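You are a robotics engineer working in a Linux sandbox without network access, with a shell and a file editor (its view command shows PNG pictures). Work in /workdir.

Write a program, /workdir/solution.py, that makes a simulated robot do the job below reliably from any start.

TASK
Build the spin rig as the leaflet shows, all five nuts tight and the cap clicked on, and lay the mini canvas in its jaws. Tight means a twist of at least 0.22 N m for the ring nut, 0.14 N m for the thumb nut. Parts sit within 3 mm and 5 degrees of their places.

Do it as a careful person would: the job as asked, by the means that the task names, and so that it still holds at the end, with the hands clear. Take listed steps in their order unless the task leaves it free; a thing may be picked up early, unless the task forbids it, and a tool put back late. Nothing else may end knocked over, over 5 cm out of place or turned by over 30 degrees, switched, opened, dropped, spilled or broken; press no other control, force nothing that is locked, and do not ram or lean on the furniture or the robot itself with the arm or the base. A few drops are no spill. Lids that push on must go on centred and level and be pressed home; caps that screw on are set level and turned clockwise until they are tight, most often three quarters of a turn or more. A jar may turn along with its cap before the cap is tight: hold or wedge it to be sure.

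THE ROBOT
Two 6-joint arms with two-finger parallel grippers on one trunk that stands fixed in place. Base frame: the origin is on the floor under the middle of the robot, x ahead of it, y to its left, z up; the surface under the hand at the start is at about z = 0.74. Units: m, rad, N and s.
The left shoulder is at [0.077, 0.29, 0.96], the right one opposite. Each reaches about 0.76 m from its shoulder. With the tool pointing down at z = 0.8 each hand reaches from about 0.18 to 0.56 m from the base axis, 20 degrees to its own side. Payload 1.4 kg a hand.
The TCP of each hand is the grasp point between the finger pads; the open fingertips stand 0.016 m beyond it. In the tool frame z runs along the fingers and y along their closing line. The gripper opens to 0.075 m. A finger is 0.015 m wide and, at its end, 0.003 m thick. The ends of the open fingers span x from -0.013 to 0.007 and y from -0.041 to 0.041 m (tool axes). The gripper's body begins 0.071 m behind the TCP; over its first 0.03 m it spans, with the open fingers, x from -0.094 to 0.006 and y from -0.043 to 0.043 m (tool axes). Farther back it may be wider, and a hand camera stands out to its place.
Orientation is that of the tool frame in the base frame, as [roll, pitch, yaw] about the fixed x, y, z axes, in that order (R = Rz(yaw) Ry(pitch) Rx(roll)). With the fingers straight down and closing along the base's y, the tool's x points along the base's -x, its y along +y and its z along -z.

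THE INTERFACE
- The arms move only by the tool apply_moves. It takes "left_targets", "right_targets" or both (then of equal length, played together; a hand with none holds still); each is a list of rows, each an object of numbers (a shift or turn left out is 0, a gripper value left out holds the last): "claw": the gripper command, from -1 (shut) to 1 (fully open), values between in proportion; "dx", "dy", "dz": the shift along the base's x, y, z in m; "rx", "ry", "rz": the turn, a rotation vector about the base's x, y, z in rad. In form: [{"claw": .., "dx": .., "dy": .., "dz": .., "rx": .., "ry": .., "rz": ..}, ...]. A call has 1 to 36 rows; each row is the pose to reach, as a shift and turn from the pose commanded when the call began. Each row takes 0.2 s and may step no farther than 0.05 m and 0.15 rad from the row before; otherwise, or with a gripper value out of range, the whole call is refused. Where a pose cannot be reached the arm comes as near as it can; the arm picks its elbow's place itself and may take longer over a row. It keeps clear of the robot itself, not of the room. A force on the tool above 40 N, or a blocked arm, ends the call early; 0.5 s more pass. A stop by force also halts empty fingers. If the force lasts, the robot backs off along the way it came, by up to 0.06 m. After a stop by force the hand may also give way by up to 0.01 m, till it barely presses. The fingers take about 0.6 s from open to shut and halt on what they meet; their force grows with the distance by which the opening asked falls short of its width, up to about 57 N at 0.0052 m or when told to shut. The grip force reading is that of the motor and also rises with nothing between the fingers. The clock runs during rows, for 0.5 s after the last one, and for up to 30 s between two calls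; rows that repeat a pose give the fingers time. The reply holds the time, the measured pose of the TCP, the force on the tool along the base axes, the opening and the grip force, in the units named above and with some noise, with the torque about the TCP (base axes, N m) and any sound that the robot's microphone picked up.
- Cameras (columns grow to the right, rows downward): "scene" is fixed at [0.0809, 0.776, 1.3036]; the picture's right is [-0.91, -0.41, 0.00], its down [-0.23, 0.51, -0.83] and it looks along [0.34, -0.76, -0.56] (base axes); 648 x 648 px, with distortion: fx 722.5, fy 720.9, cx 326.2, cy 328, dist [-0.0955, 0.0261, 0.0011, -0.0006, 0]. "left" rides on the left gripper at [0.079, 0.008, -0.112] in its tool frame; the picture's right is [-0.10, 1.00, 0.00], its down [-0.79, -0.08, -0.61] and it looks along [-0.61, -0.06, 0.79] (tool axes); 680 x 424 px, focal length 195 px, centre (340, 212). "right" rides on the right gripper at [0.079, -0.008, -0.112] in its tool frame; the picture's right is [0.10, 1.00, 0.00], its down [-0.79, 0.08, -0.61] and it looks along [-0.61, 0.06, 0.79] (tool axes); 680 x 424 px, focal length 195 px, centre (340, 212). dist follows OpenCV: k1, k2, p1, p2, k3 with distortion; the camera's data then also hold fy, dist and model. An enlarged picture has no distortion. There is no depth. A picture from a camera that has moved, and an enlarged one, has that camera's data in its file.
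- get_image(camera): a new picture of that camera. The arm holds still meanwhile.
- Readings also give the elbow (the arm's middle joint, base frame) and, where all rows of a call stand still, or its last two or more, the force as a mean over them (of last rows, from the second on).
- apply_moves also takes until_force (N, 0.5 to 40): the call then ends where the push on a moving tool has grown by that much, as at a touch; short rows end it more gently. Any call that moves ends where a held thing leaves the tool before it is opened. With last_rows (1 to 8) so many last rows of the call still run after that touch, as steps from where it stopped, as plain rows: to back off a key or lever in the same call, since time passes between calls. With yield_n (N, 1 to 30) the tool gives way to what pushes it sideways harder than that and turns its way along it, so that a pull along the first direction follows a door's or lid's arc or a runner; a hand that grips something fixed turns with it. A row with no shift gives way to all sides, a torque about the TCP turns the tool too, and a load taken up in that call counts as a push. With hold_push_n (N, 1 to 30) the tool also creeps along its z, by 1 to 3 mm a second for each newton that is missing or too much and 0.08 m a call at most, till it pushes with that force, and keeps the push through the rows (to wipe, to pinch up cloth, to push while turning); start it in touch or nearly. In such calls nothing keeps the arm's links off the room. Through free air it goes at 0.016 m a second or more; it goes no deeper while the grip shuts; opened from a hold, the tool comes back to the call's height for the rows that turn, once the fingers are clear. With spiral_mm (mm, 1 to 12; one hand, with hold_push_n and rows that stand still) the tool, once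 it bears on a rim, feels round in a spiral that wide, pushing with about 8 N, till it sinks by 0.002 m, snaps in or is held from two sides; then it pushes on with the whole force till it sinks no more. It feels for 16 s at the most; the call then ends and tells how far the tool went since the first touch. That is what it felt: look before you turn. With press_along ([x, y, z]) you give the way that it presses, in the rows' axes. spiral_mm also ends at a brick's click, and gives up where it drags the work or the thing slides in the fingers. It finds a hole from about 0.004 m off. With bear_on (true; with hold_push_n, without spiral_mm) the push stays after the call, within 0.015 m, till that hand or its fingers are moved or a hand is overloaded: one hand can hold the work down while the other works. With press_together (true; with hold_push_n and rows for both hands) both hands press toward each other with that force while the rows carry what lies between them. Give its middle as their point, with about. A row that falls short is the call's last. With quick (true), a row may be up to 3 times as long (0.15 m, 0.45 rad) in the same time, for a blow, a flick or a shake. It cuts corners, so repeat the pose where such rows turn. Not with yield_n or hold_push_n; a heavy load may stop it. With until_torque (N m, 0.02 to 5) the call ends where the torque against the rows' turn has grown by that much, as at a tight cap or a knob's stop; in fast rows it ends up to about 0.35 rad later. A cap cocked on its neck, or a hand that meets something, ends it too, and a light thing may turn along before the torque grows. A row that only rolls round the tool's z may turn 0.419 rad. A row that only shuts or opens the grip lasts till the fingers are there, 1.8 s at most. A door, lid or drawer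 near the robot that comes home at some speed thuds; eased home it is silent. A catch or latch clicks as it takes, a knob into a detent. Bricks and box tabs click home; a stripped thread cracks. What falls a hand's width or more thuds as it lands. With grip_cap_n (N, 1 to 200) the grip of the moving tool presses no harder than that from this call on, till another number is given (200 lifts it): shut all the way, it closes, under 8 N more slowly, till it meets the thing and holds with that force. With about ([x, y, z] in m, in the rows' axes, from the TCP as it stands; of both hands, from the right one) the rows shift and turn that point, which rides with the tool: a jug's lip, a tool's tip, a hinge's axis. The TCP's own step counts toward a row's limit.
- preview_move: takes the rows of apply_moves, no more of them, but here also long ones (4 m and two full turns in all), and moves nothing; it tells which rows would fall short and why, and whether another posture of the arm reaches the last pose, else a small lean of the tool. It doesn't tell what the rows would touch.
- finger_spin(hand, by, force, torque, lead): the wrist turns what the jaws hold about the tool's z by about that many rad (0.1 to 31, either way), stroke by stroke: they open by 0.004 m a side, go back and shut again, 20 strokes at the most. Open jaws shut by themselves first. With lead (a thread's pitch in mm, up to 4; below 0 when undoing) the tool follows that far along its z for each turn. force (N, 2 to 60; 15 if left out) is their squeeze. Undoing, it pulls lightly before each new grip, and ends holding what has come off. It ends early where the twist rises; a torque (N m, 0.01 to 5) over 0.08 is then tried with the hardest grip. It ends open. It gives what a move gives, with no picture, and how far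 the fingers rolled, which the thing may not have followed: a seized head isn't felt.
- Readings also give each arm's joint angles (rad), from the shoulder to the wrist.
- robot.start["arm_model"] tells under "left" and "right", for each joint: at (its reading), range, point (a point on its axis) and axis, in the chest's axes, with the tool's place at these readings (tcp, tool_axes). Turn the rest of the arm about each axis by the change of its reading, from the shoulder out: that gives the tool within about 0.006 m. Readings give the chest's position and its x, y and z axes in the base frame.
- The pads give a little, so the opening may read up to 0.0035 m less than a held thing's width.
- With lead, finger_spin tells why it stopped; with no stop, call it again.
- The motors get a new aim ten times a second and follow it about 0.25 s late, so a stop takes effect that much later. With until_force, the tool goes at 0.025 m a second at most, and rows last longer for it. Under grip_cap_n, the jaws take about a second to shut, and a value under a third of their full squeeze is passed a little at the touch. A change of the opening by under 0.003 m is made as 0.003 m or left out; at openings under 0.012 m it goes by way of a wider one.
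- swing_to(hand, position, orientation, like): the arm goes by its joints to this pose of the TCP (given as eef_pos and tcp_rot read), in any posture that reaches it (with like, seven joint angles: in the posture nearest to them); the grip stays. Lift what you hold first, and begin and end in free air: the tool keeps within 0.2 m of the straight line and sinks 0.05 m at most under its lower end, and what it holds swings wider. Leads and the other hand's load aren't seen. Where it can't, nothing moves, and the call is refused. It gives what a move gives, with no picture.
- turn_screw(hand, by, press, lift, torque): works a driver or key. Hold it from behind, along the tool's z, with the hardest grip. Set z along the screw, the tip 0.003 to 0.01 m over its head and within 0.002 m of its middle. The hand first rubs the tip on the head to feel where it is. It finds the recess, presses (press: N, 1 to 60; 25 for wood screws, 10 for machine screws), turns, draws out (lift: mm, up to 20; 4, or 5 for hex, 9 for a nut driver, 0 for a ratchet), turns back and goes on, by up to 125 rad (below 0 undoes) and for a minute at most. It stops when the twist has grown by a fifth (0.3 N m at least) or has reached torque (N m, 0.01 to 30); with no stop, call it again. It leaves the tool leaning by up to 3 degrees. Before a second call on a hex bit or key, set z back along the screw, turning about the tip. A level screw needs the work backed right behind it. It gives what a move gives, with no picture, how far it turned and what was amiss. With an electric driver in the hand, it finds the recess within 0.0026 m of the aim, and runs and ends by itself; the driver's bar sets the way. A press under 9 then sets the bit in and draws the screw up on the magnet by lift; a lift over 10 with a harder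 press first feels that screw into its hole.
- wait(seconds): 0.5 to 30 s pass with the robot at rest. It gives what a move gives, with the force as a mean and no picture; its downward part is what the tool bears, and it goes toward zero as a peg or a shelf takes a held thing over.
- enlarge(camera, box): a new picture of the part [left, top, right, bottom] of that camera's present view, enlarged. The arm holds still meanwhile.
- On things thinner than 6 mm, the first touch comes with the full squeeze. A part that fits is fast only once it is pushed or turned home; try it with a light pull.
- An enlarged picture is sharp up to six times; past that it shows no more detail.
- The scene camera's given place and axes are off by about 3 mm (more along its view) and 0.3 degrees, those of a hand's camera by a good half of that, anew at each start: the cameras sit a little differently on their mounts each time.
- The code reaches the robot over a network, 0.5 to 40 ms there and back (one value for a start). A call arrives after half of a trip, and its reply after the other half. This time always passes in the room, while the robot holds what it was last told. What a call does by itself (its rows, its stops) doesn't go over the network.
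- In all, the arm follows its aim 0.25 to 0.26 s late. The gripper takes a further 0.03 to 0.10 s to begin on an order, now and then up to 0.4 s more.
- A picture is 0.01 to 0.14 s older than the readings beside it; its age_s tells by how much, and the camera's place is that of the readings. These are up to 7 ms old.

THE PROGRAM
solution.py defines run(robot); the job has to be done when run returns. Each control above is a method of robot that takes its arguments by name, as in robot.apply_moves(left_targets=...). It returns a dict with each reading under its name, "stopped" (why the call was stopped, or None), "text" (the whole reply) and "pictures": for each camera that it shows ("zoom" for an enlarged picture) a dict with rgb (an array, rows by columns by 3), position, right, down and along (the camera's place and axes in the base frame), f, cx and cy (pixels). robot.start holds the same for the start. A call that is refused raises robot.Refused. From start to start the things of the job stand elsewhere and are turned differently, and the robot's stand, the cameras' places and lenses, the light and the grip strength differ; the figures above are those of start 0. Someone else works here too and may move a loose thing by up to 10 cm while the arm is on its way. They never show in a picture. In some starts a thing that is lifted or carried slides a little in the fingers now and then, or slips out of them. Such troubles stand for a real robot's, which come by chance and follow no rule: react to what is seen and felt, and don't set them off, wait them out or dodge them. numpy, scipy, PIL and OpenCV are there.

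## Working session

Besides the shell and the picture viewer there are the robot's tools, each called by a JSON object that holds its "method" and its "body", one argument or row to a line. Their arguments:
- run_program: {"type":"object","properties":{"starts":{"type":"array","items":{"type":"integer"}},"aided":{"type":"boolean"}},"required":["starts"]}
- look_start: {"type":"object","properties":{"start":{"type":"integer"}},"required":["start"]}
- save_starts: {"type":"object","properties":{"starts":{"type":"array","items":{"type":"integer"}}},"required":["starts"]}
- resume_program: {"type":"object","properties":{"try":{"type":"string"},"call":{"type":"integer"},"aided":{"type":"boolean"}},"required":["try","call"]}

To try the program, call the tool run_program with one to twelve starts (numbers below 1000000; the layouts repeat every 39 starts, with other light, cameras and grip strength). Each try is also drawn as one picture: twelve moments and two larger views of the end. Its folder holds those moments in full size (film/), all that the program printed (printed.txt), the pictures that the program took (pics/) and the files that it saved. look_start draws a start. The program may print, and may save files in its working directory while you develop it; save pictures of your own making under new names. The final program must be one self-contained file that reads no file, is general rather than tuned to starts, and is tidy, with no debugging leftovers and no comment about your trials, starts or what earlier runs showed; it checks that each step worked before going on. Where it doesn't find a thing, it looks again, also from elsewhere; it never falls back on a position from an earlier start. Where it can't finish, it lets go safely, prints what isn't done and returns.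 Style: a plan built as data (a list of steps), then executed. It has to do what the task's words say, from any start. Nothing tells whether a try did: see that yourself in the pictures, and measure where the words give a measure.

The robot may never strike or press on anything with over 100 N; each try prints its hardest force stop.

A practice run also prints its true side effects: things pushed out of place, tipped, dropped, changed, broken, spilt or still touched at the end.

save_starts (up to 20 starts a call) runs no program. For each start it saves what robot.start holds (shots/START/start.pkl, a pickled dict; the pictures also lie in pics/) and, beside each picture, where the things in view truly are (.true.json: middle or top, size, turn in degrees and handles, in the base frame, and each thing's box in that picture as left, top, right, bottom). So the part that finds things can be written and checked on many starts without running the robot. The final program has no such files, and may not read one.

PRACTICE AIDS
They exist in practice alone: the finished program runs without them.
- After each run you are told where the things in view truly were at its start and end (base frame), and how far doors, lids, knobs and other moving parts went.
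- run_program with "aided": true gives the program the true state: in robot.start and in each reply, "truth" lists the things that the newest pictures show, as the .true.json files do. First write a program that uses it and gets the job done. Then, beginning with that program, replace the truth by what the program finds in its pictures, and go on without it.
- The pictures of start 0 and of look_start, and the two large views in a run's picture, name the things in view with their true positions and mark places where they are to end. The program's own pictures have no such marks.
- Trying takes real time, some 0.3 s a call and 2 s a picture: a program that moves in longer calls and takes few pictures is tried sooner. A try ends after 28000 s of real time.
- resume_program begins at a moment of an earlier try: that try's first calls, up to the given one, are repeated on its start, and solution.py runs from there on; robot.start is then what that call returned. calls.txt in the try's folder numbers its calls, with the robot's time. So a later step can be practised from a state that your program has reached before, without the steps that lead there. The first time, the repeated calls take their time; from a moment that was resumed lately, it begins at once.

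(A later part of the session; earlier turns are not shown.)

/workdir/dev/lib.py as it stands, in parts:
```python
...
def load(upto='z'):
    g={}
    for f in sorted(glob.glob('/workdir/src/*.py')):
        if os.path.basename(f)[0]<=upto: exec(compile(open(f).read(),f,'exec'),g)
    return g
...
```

```bash
cd /workdir; cat dev/lib.py dev/base0.py tools/an1.py dev/measure.py dev/armerr.py dev/armfit.py; cat solution.py
```

```text
import glob,os,pickle,json,sys,time
def load(upto='z'):
    g={}
    for f in sorted(glob.glob('/workdir/src/*.py')):
        if os.path.basename(f)[0]<=upto: exec(compile(open(f).read(),f,'exec'),g)
    return g
def loadpic(path):
    import cv2
    c=json.load(open(path[:-4]+'.json'));c['rgb']=cv2.imread(path)[:,:,::-1].copy();return c
import numpy as np, pickle, os, time, sys
from scipy.spatial.transform import Rotation as Ro
sys.path.insert(0,'/workdir/tools')
from an1 import K,J
class A:
    def __init__(s,robot,h):
        s.r=robot;s.h=h;st=robot.start;s.k=K(st['arm_model'][h])
        s.p=np.array(st[h+'_eef_pos']);s.R=Ro.from_euler('xyz',st[h+'_tcp_rot']);s.last=st;s.log=[];s.claw=1
    def go(s,p1,R1=None,n=None,hold=2,claw=None,**kw):
        p1=np.array(p1,float); R1=R1 or s.R
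        rv=(R1*s.R.inv()).as_rotvec()
        n=n or max(1,int(np.ceil(max(np.linalg.norm(p1-s.p)/0.04,np.linalg.norm(rv)/0.13))))
        if claw is not None: s.claw=claw
        rows=[dict(zip(['dx','dy','dz','rx','ry','rz'],map(float,np.r_[p1-s.p,rv]*i/n)),claw=s.claw) for i in range(1,n+1)]
        rows+=rows[-1:]*hold
        r=s.r.apply_moves(**{s.h+'_targets':rows},**kw)
        s.p,s.R=p1,R1;s.last=r
        ex=[l for l in r['text'].split('\n') if 'reach' in l or 'stop' in l]
        if ex or r['stopped']: print(p1,r['stopped'],ex)
        return r
    def shot(s,box=None,cam=None,tag=''):
        cam=cam or s.h
        r=s.r.get_image(camera=cam) if box is None else s.r.enlarge(camera=cam,box=box)
        pic=list(r['pictures'].values())[0]
        s.log.append(dict(pic=pic,read={k:v for k,v in s.last.items() if k!='pictures'},cmd=(s.p.copy(),s.R.as_matrix()),tag=tag,hand=s.h,cam=cam,truth=r.get('truth')))
        return r
def down(yaw=0,pitch=0):
    return Ro.from_euler('z',yaw)*Ro.from_euler('y',-pitch)*Ro.from_euler('xyz',[np.pi,0,np.pi])
import pickle,numpy as np,sys
from scipy.spatial.transform import Rotation as Ro
np.set_printoptions(suppress=True,linewidth=200,precision=4)
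J=[0,1,3,4,5,6]
class K:
    def __init__(s,m):
        s.q0=np.array(m['at'])[J];s.P=np.array(m['point'])[J]+[0,0,.96];s.A=np.array(m['axis'])[J];s.A/=np.linalg.norm(s.A,axis=1)[:,None]
        s.p=np.array(m['tcp'])+[0,0,.96];s.R=Ro.from_matrix(np.array(m['tool_axes']).T).as_matrix()
    def fk(s,q):
        R=np.eye(3);t=np.zeros(3);A=[];P=[]
        for i in range(6):
            A.append(R@s.A[i]);P.append(R@s.P[i]+t)
            r=Ro.from_rotvec(s.A[i]*(q[i]-s.q0[i])).as_matrix()
            t=t+R@(s.P[i]-r@s.P[i]);R=R@r
        p=R@s.p+t;A=np.array(A);P=np.array(P)
        return p,R@s.R,np.vstack([np.cross(A,p-P).T,A.T])
    def ik(s,p,R,q):
        q=np.array(q)
        for _ in range(10):
            a,b,Jm=s.fk(q);e=np.r_[p-a,Ro.from_matrix(R@b.T).as_rotvec()];q=q+np.linalg.solve(Jm,e)
        return q
if __name__=='__main__':
    st=pickle.load(open('shots/0/start.pkl','rb'));k=K(st['arm_model']['right'])
    print(k.fk(np.array([0,0,np.pi/2,np.pi/2,np.pi/2,0])))
    log=pickle.load(open('runs/004_start0/log.pkl','rb'));ql=None
    for p,R,r in log[:16]+log[-13:]:
        qr=np.array(r['right_joint angles'])[J]
        qa=k.ik(np.array(r['right_eef_pos']),Ro.from_euler('xyz',r['right_tcp_rot']).as_matrix(),qr);qc=k.ik(p,R,qr)
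        print('ik-read',np.round((qa-qr)*1000,1),'moved',np.round((qa-(ql if ql is not None else qa))*1000,1),'cmd-act',np.round((qc-qa)*1000,1));ql=qa
import sys; sys.path.insert(0,'/workdir/dev')
from lib import *
globals().update(load('c'))
np.set_printoptions(suppress=True,linewidth=200,precision=2)
fs=sorted(glob.glob('runs/003_start0/pics/*_zoom.png'))[12:]
V=[View(loadpic(f)) for f in fs]
def onplane(v,px,z):
    r=v.told[:3,:3]@v.rays(px);return v.told[:3,3]+r*(z-v.told[2,3])/r[2]
def height(v,foot,px):
    r=v.told[:3,:3]@v.rays(px);o=v.told[:3,3];t=(foot[:2]-o[:2])@r[:2]/(r[:2]@r[:2]);return o[2]+t*r[2]
def draw(v,items,name=None,sc=1):
    im=cv2.resize(v.rgb[:,:,::-1],None,fx=sc,fy=sc,interpolation=cv2.INTER_CUBIC)
    for sh,fr in items:
        _,px,_=visible_edges(v,sh,fr,[(s,f,-.15*MM) for s,f in items if s is not sh],4)
        for p in px: cv2.circle(im,tuple(np.round(((p+.5)*sc-.5)*16).astype(int)),14,(0,0,255),-1,cv2.LINE_AA,4)
    if name: cv2.imwrite(name,im)
    return im
def dimfit(views,make,dims,xyyaw,free,reaches=(12,8,5,3,2,2,2),fixed_scale=None):
    """fit dims + x,y,yaw by numeric derivative of shape"""
    dims=dict(dims);p=np.array(xyyaw,float)
    def fr(p): return upright(p[0],p[1],TABLE_Z+DZ,p[2])
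    for it,reach in enumerate(reaches):
        A=[];b=[];w=[]
        for v in views:
            sh=make(**dims);F=inverse(v.told)@fr(p);eye=inverse(F)[:3,3];sp=3*F[2,3]/v.focal[0]
            allp,_=sh.edges(eye,sp)
            pts,px,n=visible_edges(v,sh,F,(),3)
            idx=np.array([np.argmin(np.abs(allp-q).sum(1)) for q in pts])
            off,wt=nearest_edges(v,px,n,reach)
            cols=[]
            for k in range(3):
                q=p.copy();q[k]+=1e-5;cols.append(((v.project(carry(inverse(v.told)@fr(q),pts))-px)*n).sum(1)/1e-5*(1e-3 if k<2 else .01))
            for k in free:
                d=dict(dims);d[k]+=1e-4;pp,_=make(**d).edges(eye,sp)
                if len(pp)!=len(allp): d[k]-=2e-4;pp,_=make(**d).edges(eye,sp);s=-1
                else: s=1
                cols.append(s*((v.project(carry(F,pp[idx]))-px)*n).sum(1)/1e-4)
            A.append(np.array(cols).T);b.append(off);w.append(wt)
        A=np.vstack(A);b=np.concatenate(b);w=np.concatenate(w);m=np.zeros(A.shape[1])
        reg=np.r_[.01,.01,.01,np.full(len(free),1. if it>1 else 30)]
        for sc in (1,.6,.4,.3):
            t=w/(1+((b-A@m)/(sc*reach))**2)**2;m=np.linalg.solve(A.T@(A*t[:,None])+np.diag(reg),A.T@(t*b))
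        p+=m[:3]*[1e-3,1e-3,.01]
        for k,d in zip(free,m[3:]): dims[k]+=d
    print(make.__name__,np.round(p*[1000,1000,57.3],1),{k:round(float(x),2) for k,x in dims.items()})
    return make(**dims),fr(p)
DZ=0
def base(R=80,h=10,rc=18,hc=30,rs=4,hs=85,rt=3,ht=90.5,rf=1.7,hf=92,ch=1):
    return Shape().drum(R,0,h).drum(rc,h,hc-ch).circle(rc-ch,hc).drum(rs,hc,hs).drum(rt,hs,ht,rims='top').circle(rf,hf)
def tube(R,r,h): return Shape().drum(R,0,h).circle(r,h)
def hub(R=29,h=8,rn=10,hn=37.5,rb=7.2,rt=9,H=39,xp=21,rp=2.5,hp=14):
    s=Shape().drum(R,0,h).drum(rn,h,hn,rims='foot').circle(rb,H).circle(rt,H)
    for x in (-xp,xp): s.drum(rp,h,hp,x)
    return s
def bar(L=128,W=15,h=10,n=15.3,hn=5,r=11,xp=21,rp=3,xs=115,rs=3,hs=26,xl=95,rl=2.5,hl=13.5,rst=2,hst=27,rlt=1.4,hlt=15,low=True):
    s=Shape().box(-L,-n,-W,W,0,h).box(n,L,-W,W,0,h).box(-n,n,-W,W,*((0,hn) if low else (hn,h))).circle(r,hn if low else h)
    for k in (-1,1):
        if low: s.circle(rp,h,k*xp)
        s.drum(rs,h,hs,k*xs,rims='foot').circle(rst,hst,k*xs).drum(rl,h,hl,k*xl).circle(rlt,hlt,k*xl)
    return s
def jaw(x0=-31.5,x1=-9.5,x2=31.5,W=11,hf=6,hb=28,xl=-16,hl=36,H=40,xt=-13,xa=-1,ra=3,xb=19,rb=3.5):
    return Shape().box(x0,x1,-W,W,0,hb).box(x1,x2,-W,W,0,hf).prism([(xl,hb),(x1,hb),(x1,H),(xt,H),(xl,hl)],-W,W).circle(ra,hf,xa).circle(rb,hf,xb)
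def coarse(v,sh,x,y,yaw,z=0):
    best=[]
    F=inverse(v.told)@upright(x,y,TABLE_Z+z,yaw);_,px,n=visible_edges(v,sh,F)
    for dx in range(-40,41,2):
        for dy in range(-40,41,2):
            s=v.steps_across(px+(dx,dy),n,0)[:,0];best.append((np.mean(s/(s+8)),dx,dy))
    _,dx,dy=max(best);c=v.project(F[:3,3])+(dx,dy);q=onplane(v,c,TABLE_Z+z);return q[0],q[1],yaw
if __name__=='__main__':
    ims=[]
    def go(vs,make,dims,p,free=None):
        import inspect
        d={k:v.default for k,v in inspect.signature(make).parameters.items() if v.default is not inspect._empty};d.update(dims)
        p=coarse(vs[0],make(**d),*p)
        sh,F=dimfit(vs,make,d,p,free or [k for k in d if k!='low'])
        for v in vs[:2]: ims.append(draw(v,[(sh,inverse(v.told)@F)]))
    go([V[0]],base,{},(.348,.043,0))
    go([V[3]],tube,dict(R=23,r=19,h=34),(.475,-.167,0))
    go([V[4]],tube,dict(R=7,r=4.2,h=38),(.322,-.219,0))
    go([V[4]],hub,{},(.364,-.298,-64*DEG))
    go([V[2]],jaw,{},(.354,-.099,-158*DEG))
    go([V[8],V[7],V[9]],bar,{},(.298,.187,-5*DEG))
    go([V[11],V[10],V[12]],bar,dict(low=False),(.357,.268,5*DEG))
    go([V[16]],tube,dict(R=18,r=10.5,h=12),(.478,-.4,0))
    q=onplane(V[14],(445,407),.752);go([V[14]],tube,dict(R=10,r=3.2,h=12),(q[0],q[1],0))
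    q=onplane(V[3],(372,207),.74);go([V[3]],tube,dict(R=9,r=8.9,h=10),(q[0],q[1],0),['R','h'])
    cv2.imwrite('out/a.png',np.vstack([np.hstack([ims[0],ims[3],ims[4]]),np.hstack([ims[5],ims[6],ims[8]])]))
import sys; sys.path.insert(0,'/workdir/dev')
from measure import *
import measure
sys.path.insert(0,'/workdir/tools')
from an1 import K,J
if 0:
  pass
import inspect
def D(make,**k):
    d={k:v.default for k,v in inspect.signature(make).parameters.items() if v.default is not inspect._empty};d.update(k);return d
d=D(bar,xs=113,xl=91.5,xp=23,hs=25.5,h=9.5,hn=4.5,L=127)
dimfit([V[8],V[7],V[9]],bar,d,(.2963,.1873,-4.3*DEG),[k for k in d if k!='low'],reaches=(4,3,3,2,2,2,2))
d['low']=False
dimfit([V[11],V[10],V[12]],bar,d,(.3557,.268,4.9*DEG),[k for k in d if k!='low'],reaches=(4,3,3,2,2,2,2))
B=dict(xs=114,xl=92,xp=23,r=11.25,n=15.5)
objs=[(base(),.348,.043,0),(tube(23,18.5,34),.475,-.167,0),(tube(7,4.2,38),.322,-.219,0),(hub(rn=10.8,xp=23,rb=7.2),.364,-.298,-64),
 (jaw(),.354,-.099,-158),(jaw(),.198,-.091,-177),(jaw(),.498,-.043,-104),(jaw(),.327,-.42,8),(bar(**B),.298,.187,-5),(bar(low=False,**B),.357,.268,5),(tube(18,11,12),.478,-.4,0)]
objs=[(s,upright(x,y,TABLE_Z,a*DEG)) for s,x,y,a in objs]
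log=pickle.load(open('runs/005_start0/log.pkl','rb'))
st=pickle.load(open('shots/0/start.pkl','rb'));k=K(st['arm_model']['right'])
grip=Shape().hull([(x,y,z) for x in(-94,7) for y in(-45,45) for z in(-250,-60)]).hull([(x,y,16) for x in(-13,5) for y in(36,42)]+[(x,y,-70) for x in(-94,7) for y in(36,60)]).hull([(x,-y,16) for x in(-13,5) for y in(36,42)]+[(x,-y,-70) for x in(-94,7) for y in(36,60)])
def toolpose(r,h): return pose(r[h+'_eef_pos'],Rotation.from_euler('xyz',r[h+'_tcp_rot']).as_matrix())
mount=inverse(toolpose(st,'right'))@View(st['pictures']['right']).told
print(mount*1000)
def coarse_cam(v,objs,T):
    P=[];W=[]
    for s,F in objs:
        pts,px,n=visible_edges(v,s,inverse(T)@F,[(grip,inverse(mount),0)],8)
        P.append(carry(inverse(T)@F,pts));W.append(n)
    P=np.vstack(P);W=np.vstack(W);best=[]
    t=cv2.GaussianBlur(v.tone,(0,0),1.5);old=v.tone;v.tone=t
    piv=inverse(mount)[:3,3]
    for a in itertools.product(np.arange(-7,7.1,1)*DEG,repeat=3):
        px=v.project((P-piv)@turn(a).T+piv)[:,None]
        s=np.linalg.norm(v.sample(t,px+W[:,None])-v.sample(t,px-W[:,None]),axis=-1);best.append((np.mean(s/(s+12)),a))
    v.tone=old
    a=max(best)[1];return T@pose(piv)@pose((0,0,0),turn(a).T)@pose(-piv)
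res=[];ims=[]
for i in [0]+list(range(1,28,2)):
    v=View(log[i]['pic']);T=coarse_cam(v,objs,v.told)
    f=fit_edges([(v,s) for s,_ in objs],lambda x:[inverse(nudged(T,x))@F for _,F in objs],[.02]*3+[.1]*3,reaches=(10,8,6,5,4,3,2,2),blockers={v:[(grip,inverse(mount),0)]},spacing=3)
    T=nudged(T,f.x);true=T@inverse(mount);read=v.told@inverse(mount)
    g=gap(true,read);q0=np.array(log[i]['read']['right_joint angles'])[J];q=k.ik(read[:3,3],read[:3,:3],q0);qt=k.ik(true[:3,3],true[:3,:3],q0)
    print(i,np.round(q,2),'dp',g[:3]*1000,'dr',g[3:]/DEG,'dq',np.round((qt-q)*1000,1),'sup %.2f'%(f.support@f.counts/f.counts.sum()))
    ims.append(draw(v,[(s,inverse(T)@F) for s,F in objs]));res.append((q,read,true,f.spread))
cv2.imwrite('out/a.png',np.vstack([np.hstack([ims[1],ims[3]]),np.hstack([ims[8],ims[10]])]))
pickle.dump(res,open('out/armerr0.pkl','wb'))
import sys; sys.path.insert(0,'/workdir/dev');sys.path.insert(0,'/workdir/tools')
from lib import *
globals().update(load('c'))
from an1 import K,J
from scipy.optimize import least_squares
np.set_printoptions(suppress=True,linewidth=200,precision=2)
st=pickle.load(open('shots/0/start.pkl','rb'));k=K(st['arm_model']['right'])
res=pickle.load(open('out/armerr0.pkl','rb'))
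def frames(q):
    out=[];R=np.eye(3);t=np.zeros(3)
    for i in range(6):
        r=turn(k.A[i]*(q[i]-k.q0[i]));t=t+R@(k.P[i]-r@k.P[i]);R=R@r;out.append(pose(t,R))
    return out
def torque(q):
    F=frames(q);P=[carry(F[i],k.P[i]) for i in range(6)];A=[F[i][:3,:3]@k.A[i] for i in range(6)];tcp=carry(F[5],k.p)
    ms=[(1,1.2,(P[1]+P[2])/2),(2,1.0,(P[2]+P[3])/2),(3,.45,(P[3]+P[4])/2),(4,.4,P[5]),(5,.7,(P[5]*2+tcp)/3)]
    return np.array([sum(A[j]@np.cross(c-P[j],[0,0,-9.81*m]) for l,m,c in ms if l>=j) for j in range(6)])
def run(use):
    sig=np.r_[[.06]*6,np.array([0,.01,.01,.02,.02,0])*use[0]+1e-9,[.01*use[1]+1e-9]*3,[.003*use[2]+1e-9]*3,[.004]*3]
    def model(x,q):
        T=frames(q+x[:6]+x[6:12]*torque(q))[5]@pose(k.p,k.R)
        return shifted(T,x[12:15])@pose(x[15:18],turn(x[18:21]))
    f=lambda x:np.r_[np.concatenate([gap(t,model(x*sig,q))/np.r_[[.0005]*3,[.002]*3] for q,r,t,s in res]),x]
    x=least_squares(f,np.zeros(21)).x*sig
    E=np.array([gap(t,model(x,q)) for q,r,t,s in res])*1000
    print(use,x*1000,'\n rms',np.sqrt((E**2).mean(0)));return E
run((0,0,1));run((1,0,1));run((0,1,1));run((0,0,5));run((1,0,5));E=run((1,1,1));print(E)
print(np.array([torque(q) for q,*_ in res])[::3]);print(np.array([s for *_,s in res])[::3]*1000)
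import sys; sys.path.insert(0,'/workdir/dev')
from base0 import *
def run(robot):
    L,R=A(robot,'left'),A(robot,'right')
    R.go([.52,-0.3,.875],down(0.),hold=4)
    k=R.k
    def rq(r): return k.ik(np.array(r['right_eef_pos']),Ro.from_euler('xyz',r['right_tcp_rot']).as_matrix(),np.array(r['right_joint angles'])[J])
    q=rq(R.last);p,M,_=k.fk(q);R.go(p,Ro.from_matrix(M),hold=3);print(q)
    def step(rows):
        r=robot.apply_moves(right_targets=rows)
        return '%.0f%s'%(r['right_ft_force'][0],str(np.round((rq(r)-q)[1:4]*1000).astype(int)).replace(' ',',').replace(',,',','))
    print('zero',*[step([dict(dx=0)]*3) for i in range(8)])
    print('alt',*[step([dict(dx=.0001*(-1)**i)]*3) for i in range(8)])
    print('+x',*[step([dict(dx=.0001)]*3) for i in range(20)])
    print('-x',*[step([dict(dx=-.0001)]*3) for i in range(20)])
    print('y',*[step([dict(dy=.001*(-1)**i)]*3) for i in range(10)])
    print('rz',*[step([dict(rz=.01*(-1)**i)]*3) for i in range(10)])
    print('rz out and back',*[step([dict(rz=.01)]+[dict(rz=0)]*3) for i in range(10)])
```

View /workdir/out/leaf.png

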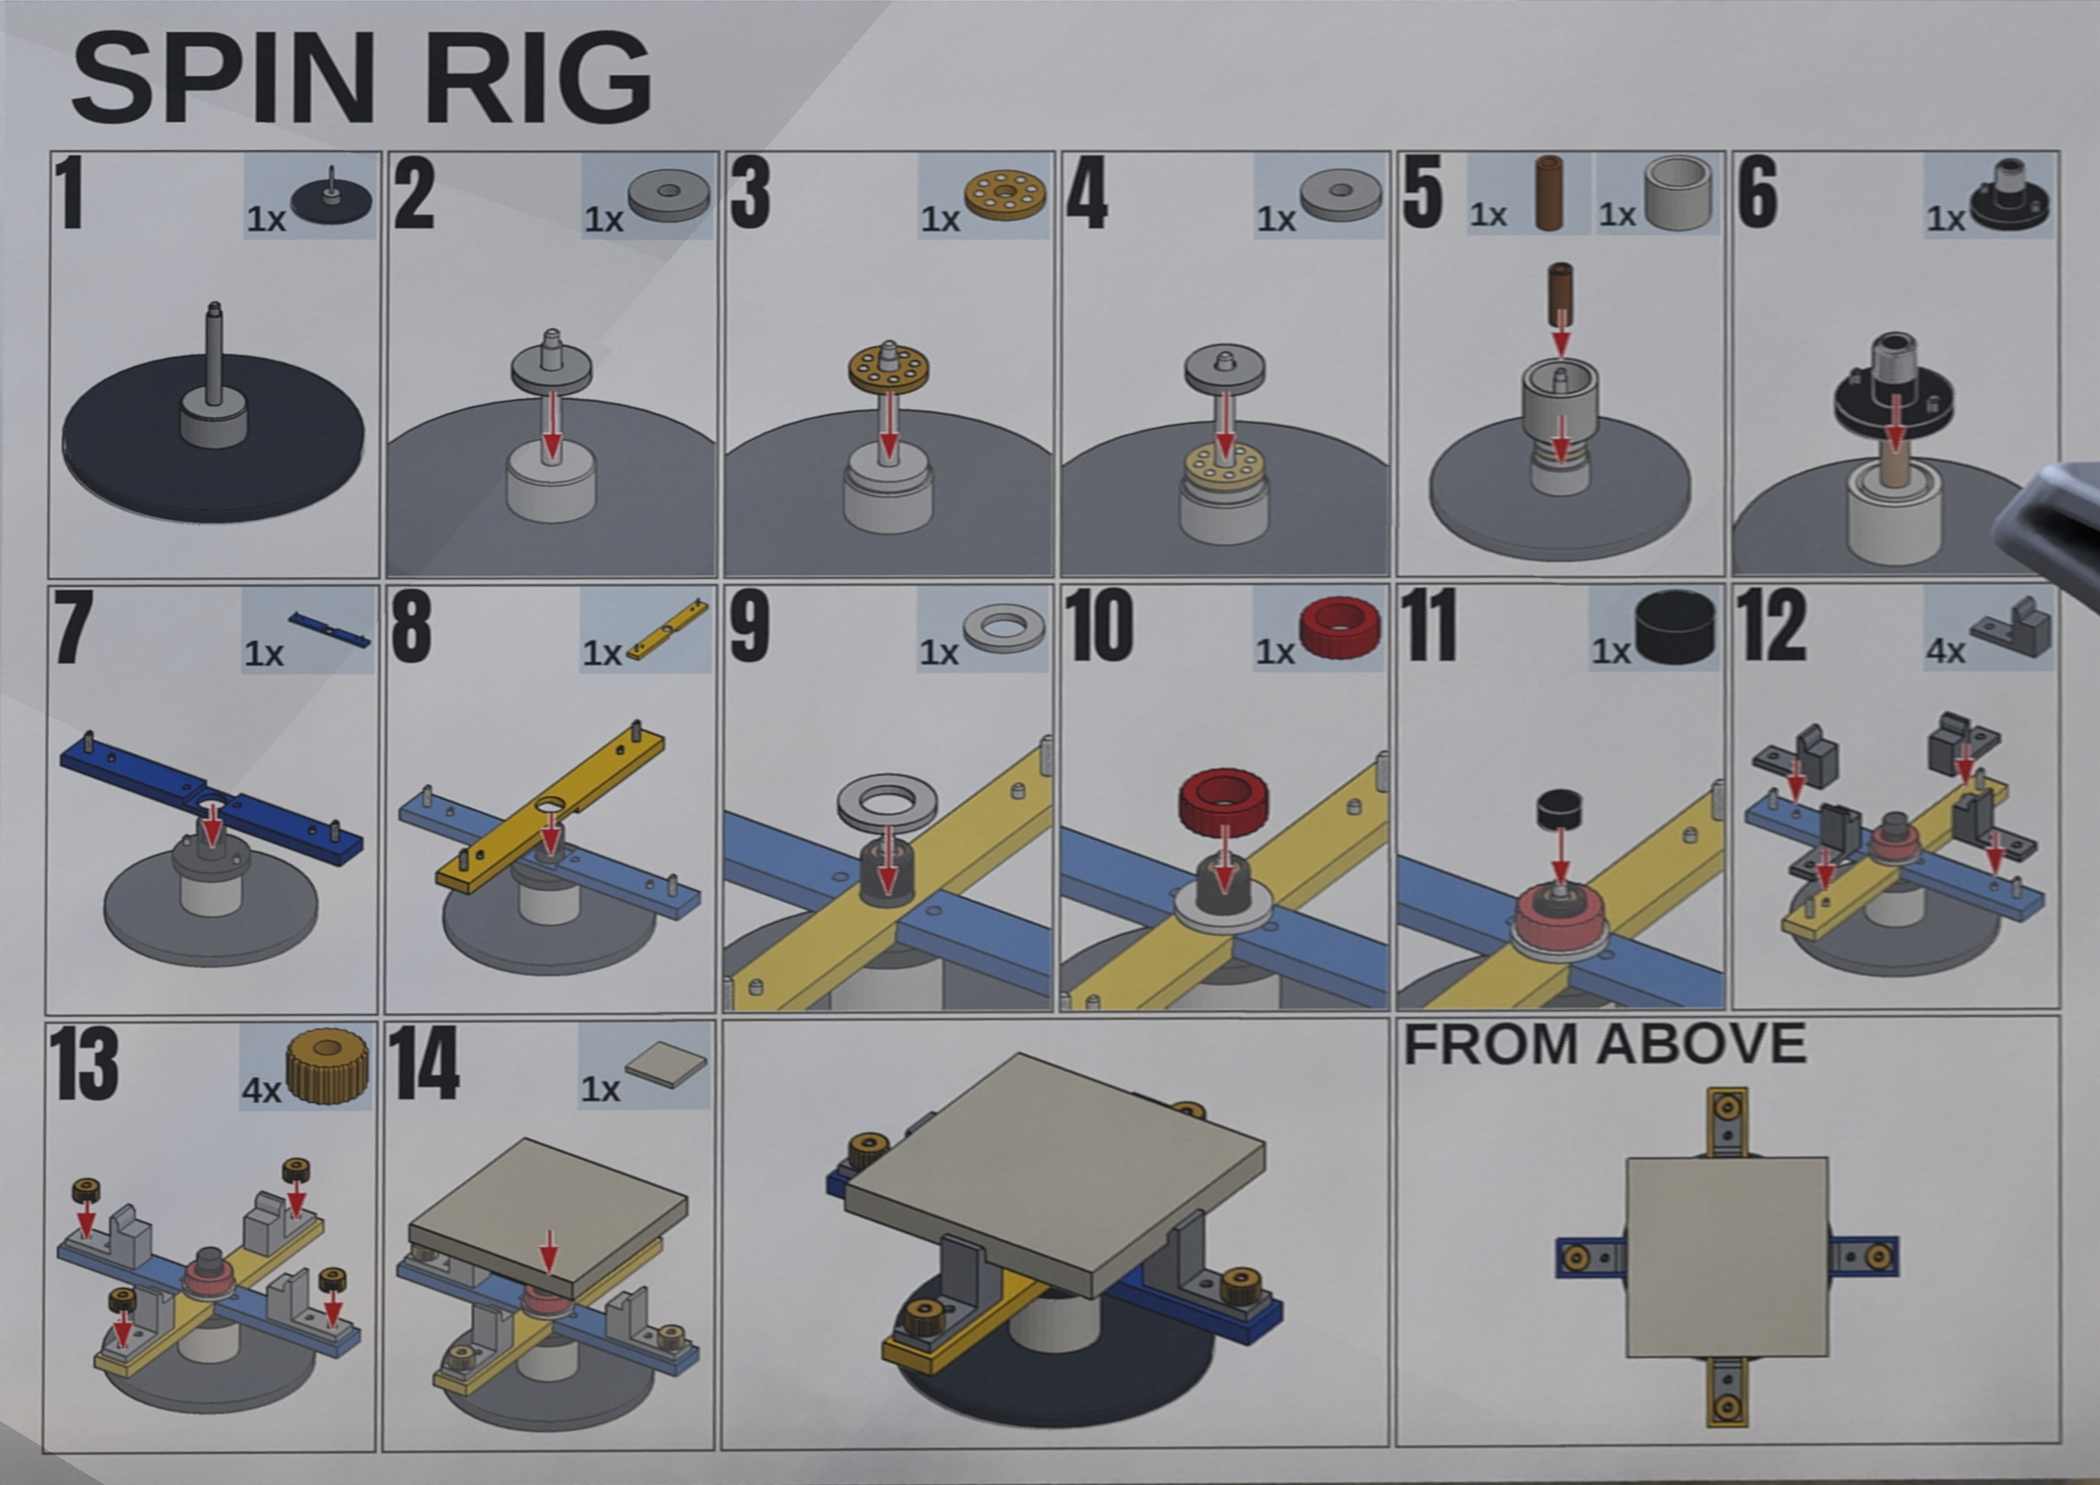

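View /workdir/start0/pics/000_scene.png

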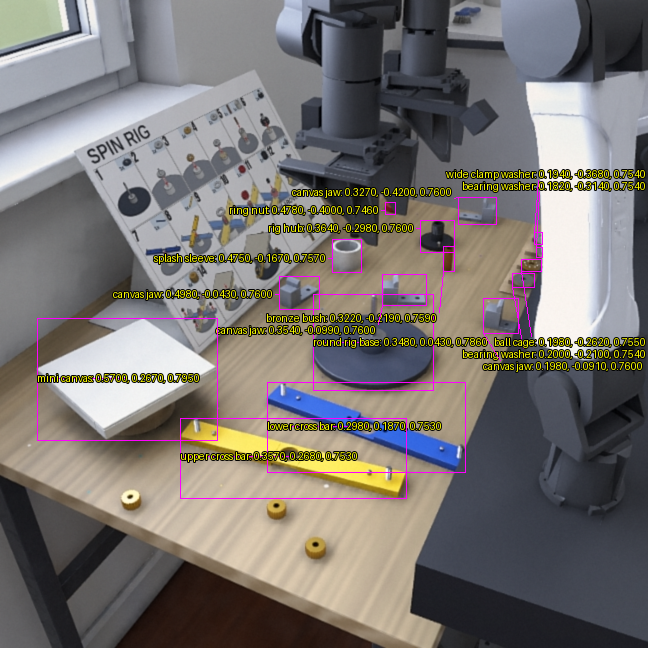

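View /workdir/start0/pics/000_right.png

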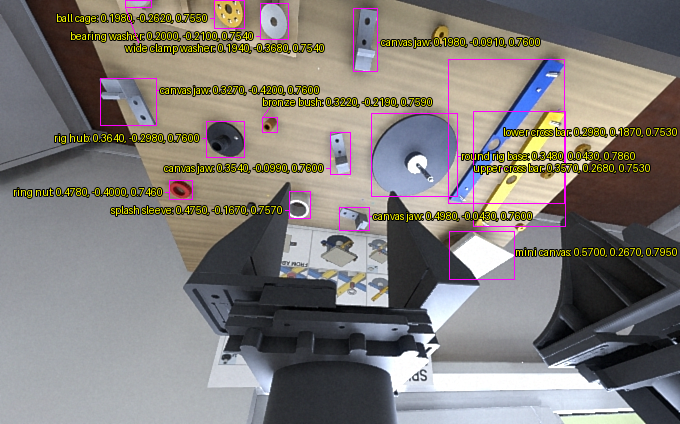

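```bash
cd /workdir; cat shots/0/pics/000_scene.true.json | head -c 6000; ls runs/011_start0 runs/006_start0; cat runs/011_start0/calls.txt | head
```

```text
{"time_s": 0.0, "things": [{"name": "round rig base", "centre": [0.348, 0.043, 0.786], "size": [0.16, 0.16, 0.092], "yaw": -86.0, "tilt": 0, "foot_top_z": [0.74, 0.832], "box": [313, 294, 433, 390]}, {"name": "bearing washer", "centre": [0.2, -0.21, 0.754], "size": [0.032, 0.032, 0.005], "yaw": 88.0, "tilt": 0, "foot_top_z": [0.752, 0.757], "box": [512, 273, 534, 287]}, {"name": "bearing washer", "centre": [0.182, -0.314, 0.754], "size": [0.032, 0.032, 0.005], "yaw": 91.0, "tilt": 0, "foot_top_z": [0.752, 0.757], "box": [536, 247, 542, 257]}, {"name": "ball cage", "centre": [0.198, -0.262, 0.755], "size": [0.032, 0.032, 0.006], "yaw": 88.0, "tilt": 0, "foot_top_z": [0.752, 0.758], "box": [521, 259, 541, 271]}, {"name": "splash sleeve", "centre": [0.475, -0.167, 0.757], "size": [0.046, 0.046, 0.034], "yaw": -113.0, "tilt": 0, "foot_top_z": [0.74, 0.774], "box": [332, 239, 361, 272]}, {"name": "bronze bush", "centre": [0.322, -0.219, 0.759], "size": [0.014, 0.014, 0.038], "yaw": -28.0, "tilt": 0, "foot_top_z": [0.74, 0.778], "box": [443, 246, 454, 271]}, {"name": "rig hub", "centre": [0.364, -0.298, 0.76], "size": [0.058, 0.058, 0.039], "yaw": -64.0, "tilt": 0, "foot_top_z": [0.74, 0.779], "box": [420, 220, 454, 252]}, {"name": "lower cross bar", "centre": [0.298, 0.187, 0.753], "size": [0.256, 0.03, 0.027], "yaw": -5.0, "tilt": 0, "foot_top_z": [0.74, 0.767], "box": [267, 382, 465, 472]}, {"name": "upper cross bar", "centre": [0.357, 0.268, 0.753], "size": [0.256, 0.03, 0.027], "yaw": 5.0, "tilt": 0, "foot_top_z": [0.74, 0.767], "box": [180, 418, 406, 498]}, {"name": "wide clamp washer", "centre": [0.194, -0.368, 0.754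], "size": [0.04, 0.04, 0.004], "yaw": 88.0, "tilt": 0, "foot_top_z": [0.752, 0.756], "box": [534, 232, 542, 244]}, {"name": "canvas jaw", "centre": [0.354, -0.099, 0.76], "size": [0.063, 0.022, 0.04], "yaw": -158.0, "tilt": 0, "foot_top_z": [0.74, 0.78], "box": [382, 274, 426, 305]}, {"name": "canvas jaw", "centre": [0.198, -0.091, 0.76], "size": [0.063, 0.022, 0.04], "yaw": -177.0, "tilt": 0, "foot_top_z": [0.74, 0.78], "box": [483, 298, 518, 333]}, {"name": "canvas jaw", "centre": [0.498, -0.043, 0.76], "size": [0.063, 0.022, 0.04], "yaw": -104.0, "tilt": 0, "foot_top_z": [0.74, 0.78], "box": [279, 276, 319, 309]}, {"name": "canvas jaw", "centre": [0.327, -0.42, 0.76], "size": [0.063, 0.022, 0.04], "yaw": 8.0, "tilt": 0, "foot_top_z": [0.74, 0.78], "box": [458, 197, 496, 224]}, {"name": "mini canvas", "centre": [0.57, 0.267, 0.795], "size": [0.15, 0.15, 0.016], "yaw": -110.0, "tilt": 0, "foot_top_z": [0.787, 0.803], "box": [37, 318, 217, 440]}, {"name": "ring nut", "centre": [0.478, -0.4, 0.746], "size": [0.036, 0.036, 0.012], "yaw": 48.0, "tilt": 0, "foot_top_z": [0.74, 0.752], "box": [385, 202, 395, 214]}]}runs/006_start0:
calls.txt
film
film.png
log.pkl
pics
printed.txt
solution.py

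runs/011_start0:
calls.txt
film
film.png
pics
printed.txt
solution.py
1 3.0 s apply_moves
2 4.3 s apply_moves
3 5.4 s apply_moves
4 6.5 s apply_moves
5 7.6 s apply_moves
6 8.8 s apply_moves
7 9.9 s apply_moves
8 11.0 s apply_moves
9 12.1 s apply_moves
10 13.2 s apply_moves
```

```bash
cd /workdir; cat runs/006_start0/solution.py; cat runs/006_start0/printed.txt | head -50; ls runs/006_start0/pics; cat tools/mont.py
```

```text
import sys; sys.path.insert(0,'/workdir/dev')
from base0 import *
np.set_printoptions(suppress=True,linewidth=200,precision=1)
def run(robot):
    L,R=A(robot,'left'),A(robot,'right')
    L.go([0.28,0.42,0.98])
    R.go([.36,0.03,.875],down(0.6),hold=4)
    k=R.k
    def rq(r): return k.ik(np.array(r['right_eef_pos']),Ro.from_euler('xyz',r['right_tcp_rot']).as_matrix(),np.array(r['right_joint angles'])[J])
    q=rq(R.last);qc=k.ik(R.p,R.R.as_matrix(),q)
    out=[]
    def cmd(qn,hold=1,tag='',**kw):
        nonlocal q,qc
        p,M,_=k.fk(qn);r=R.go(p,Ro.from_matrix(M),hold=hold,**kw);q1=rq(r)
        out.append((tag,q.copy(),qc.copy(),qn.copy(),q1,r['right_ft_force'],r['right_torque'],r['time_s']));q,qc=q1,qn.copy()
    rng=np.random.default_rng(0)
    d=np.array([6,23,18,14,9,12])*1e-3
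    for i in range(36):
        dl=rng.choice([-1,1],6)*rng.choice([1,2,4,8,16],6)*1e-3
        cmd(q+dl+np.sign(dl)*d,hold=1,tag='step')
        if i%3==0: cmd(qc,hold=1,tag='rest')
        if i<14: R.shot([283,140,397,211],tag='play')
    R.go([.36,0.13,.85],down(0.6));
    def pr(t,r): print(t,r['stopped'],r['time_s'],np.array(r['right_eef_pos'])*1000,r['right_ft_force'],[l for l in r['text'].split('\n') if not l.startswith(('left','right_','chest','time','right joints'))])
    R.go([.42,-0.19,.87],down(0.));r=R.go([.42,-0.19,.78],down(0.));pr('above',r)
    r=R.go([.42,-0.19,.73],n=10,hold=0,until_force=6);pr('touch',r)
    for i in range(2): pr('zero',robot.apply_moves(right_targets=[dict(dz=0)]*3))
    pr('up30',robot.apply_moves(right_targets=[dict(dz=0.03)]*4))
    pr('up30',robot.apply_moves(right_targets=[dict(dz=0.03)]*4))
    pr('down30',robot.apply_moves(right_targets=[dict(dz=-0.03)]*4))
    pr('push',robot.apply_moves(right_targets=[dict(dz=0)]*20,hold_push_n=5))
    pr('zero',robot.apply_moves(right_targets=[dict(dz=0)]*3))
    pr('up30',robot.apply_moves(right_targets=[dict(dz=0.03)]*4))
    pr('up30',robot.apply_moves(right_targets=[dict(dz=0.03)]*4))
    R.p=np.array([.36,-0.05,.9]);R.R=down(0.4)
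    pr('swing',robot.swing_to(hand='right',position=list(R.p),orientation=list(R.R.as_euler('xyz'))))
    for yaw,claw in ((-0.4,1),(1.15,1),(1.15,-1)):
        R.go([.36,-0.0,.9],down(yaw),claw=claw,hold=6)
        R.shot([260,100,460,300],cam='scene');R.shot();R.shot([255,160,425,266])
    pickle.dump((out,R.log),open('log.pkl','wb'))
[0.4 0.1 0.8] None ['right hand out of reach, approached as far as the arm can: row 2 (row 2: joint 4 at its end (1 is at the shoulder); short by 0.017 m and 0.017 rad)']
above None 55.0 [ 402.  -273.2  771.6] [-1.4, -0.1, 0.9] []
[ 0.4 -0.2  0.7] stopped in row 8 (right hand): the force on the tool changed by as much as was asked; the commanded pose now lies on the row's line, as far along as the tool got ["stopped in row 8 (right hand): the force on the tool changed by as much as was asked; the commanded pose now lies on the row's line, as far along as the tool got"]
touch stopped in row 8 (right hand): the force on the tool changed by as much as was asked; the commanded pose now lies on the row's line, as far along as the tool got 57.0 [ 404.7 -273.   757.3] [0.4, 0.0, 2.0] ["stopped in row 8 (right hand): the force on the tool changed by as much as was asked; the commanded pose now lies on the row's line, as far along as the tool got"]
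zero None 58.1 [ 404.6 -273.   757.3] [0.4, 0.4, 2.5] []
zero None 59.2 [ 404.6 -273.   757.3] [-0.4, 0.3, 1.6] []
up30 None 60.5 [ 401.5 -273.4  776.8] [0.3, -0.3, -2.5] []
up30 None 61.9 [ 402.8 -272.9  810.3] [-0.7, 0.2, -2.4] []
down30 None 63.2 [ 409.4 -272.4  795.9] [-0.8, -1.0, 2.2] []
push None 67.7 [ 406.7 -273.5  756.2] [-0.2, -0.6, 8.0] []
zero None 68.8 [ 406.7 -273.5  756.2] [0.4, 0.1, 7.4] []
up30 None 70.1 [ 399.9 -274.7  759.6] [3.2, 0.8, -2.7] []
up30 None 71.5 [ 395.5 -274.8  788.7] [0.1, 0.5, -1.8] []
swing None 72.6 [360.3 -40.2 893.1] [-2.0, 1.8, -2.2] []
000_left.json
000_left.png
000_right.json
000_right.png
000_scene.json
000_scene.png
006_zoom.json
006_zoom.png
008_zoom.json
008_zoom.png
010_zoom.json
010_zoom.png
013_zoom.json
013_zoom.png
016_zoom.json
016_zoom.png
018_zoom.json
018_zoom.png
021_zoom.json
021_zoom.png
023_zoom.json
023_zoom.png
025_zoom.json
025_zoom.png
029_zoom.json
029_zoom.png
031_zoom.json
031_zoom.png
033_zoom.json
033_zoom.png
036_zoom.json
036_zoom.png
039_zoom.json
039_zoom.png
093_zoom.json
093_zoom.png
094_right.json
094_right.png
095_zoom.json
095_zoom.png
097_zoom.json
097_zoom.png
098_right.json
098_right.png
099_zoom.json
099_zoom.png
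102_zoom.json
102_zoom.png
103_right.json
103_right.png
104_zoom.json
104_zoom.png
import pickle,numpy as np,cv2,json
ims=[]
for s in range(20):
    st=pickle.load(open(f'shots/{s}/start.pkl','rb'))
    im=st['pictures']['scene']['rgb'][:,:,::-1].copy()
    cv2.putText(im,str(s),(10,30),0,1,(0,0,255),2)
    ims.append(cv2.resize(im,(486,486),interpolation=cv2.INTER_AREA))
    p=st['pictures']['scene']
    print(s,p['position'],p['along'],p['f'],p['rgb'].shape,st['pictures']['left']['f'],st['left_eef_pos'],st['right_eef_pos'],st['chest position'])
cv2.imwrite('out/m0.png',np.vstack([np.hstack(ims[i*4:i*4+4]) for i in range(3)]))
cv2.imwrite('out/m1.png',np.vstack([np.hstack(ims[i*4:i*4+4]) for i in range(3,5)]))
import collections
T=collections.defaultdict(list)
for s in range(20):
    seen={}
    for c in ['scene','left','right']:
        for t in json.load(open(f'shots/{s}/pics/000_{c}.true.json'))['things']:
            seen[(t['name'],tuple(t['centre']))]=t
    for t in seen.values(): T[t['name']].append((s,t['centre'],t['yaw'],t['size']))
for k,v in T.items():
    print(k,set(tuple(x[3]) for x in v))
    print('  ',' '.join(f"{x[0]}:({x[1][0]:.2f},{x[1][1]:.2f},{x[1][2]:.3f},{x[2]:.0f})" for x in v))
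```

```bash
cd /workdir; cat > dev/play.py <<'EOF'
import sys; sys.path.insert(0,'/workdir/dev');sys.path.insert(0,'/workdir/tools')
from lib import *
globals().update(load('c'))
np.set_printoptions(suppress=True,linewidth=200,precision=2)
out,log=pickle.load(open('runs/006_start0/log.pkl','rb'))
ims=[l['pic']['rgb'][:,:,::-1] for l in log]
cv2.imwrite('out/a.png',np.vstack([np.hstack([ims[0],ims[5],ims[13]]),np.hstack([ims[15],ims[16],ims[22]])]))
for i in (14,17,20): print(ims[i].shape)
cv2.imwrite('out/b.png',np.hstack([ims[14],ims[17],ims[20]]))
print({k:v for k,v in log[0]['pic'].items() if k!='rgb'})
EOF
python dev/play.py
```

```text
(648, 648, 3)
(648, 648, 3)
(648, 648, 3)
{'position': array([ 0.3 , -0.02,  0.99]), 'right': array([-0.65,  0.76,  0.01]), 'down': array([0.6 , 0.5 , 0.62]), 'along': array([ 0.47,  0.41, -0.78]), 'f': 1163.8, 'cx': 340.0, 'cy': 429.7, 'age_s': 0.029}
```

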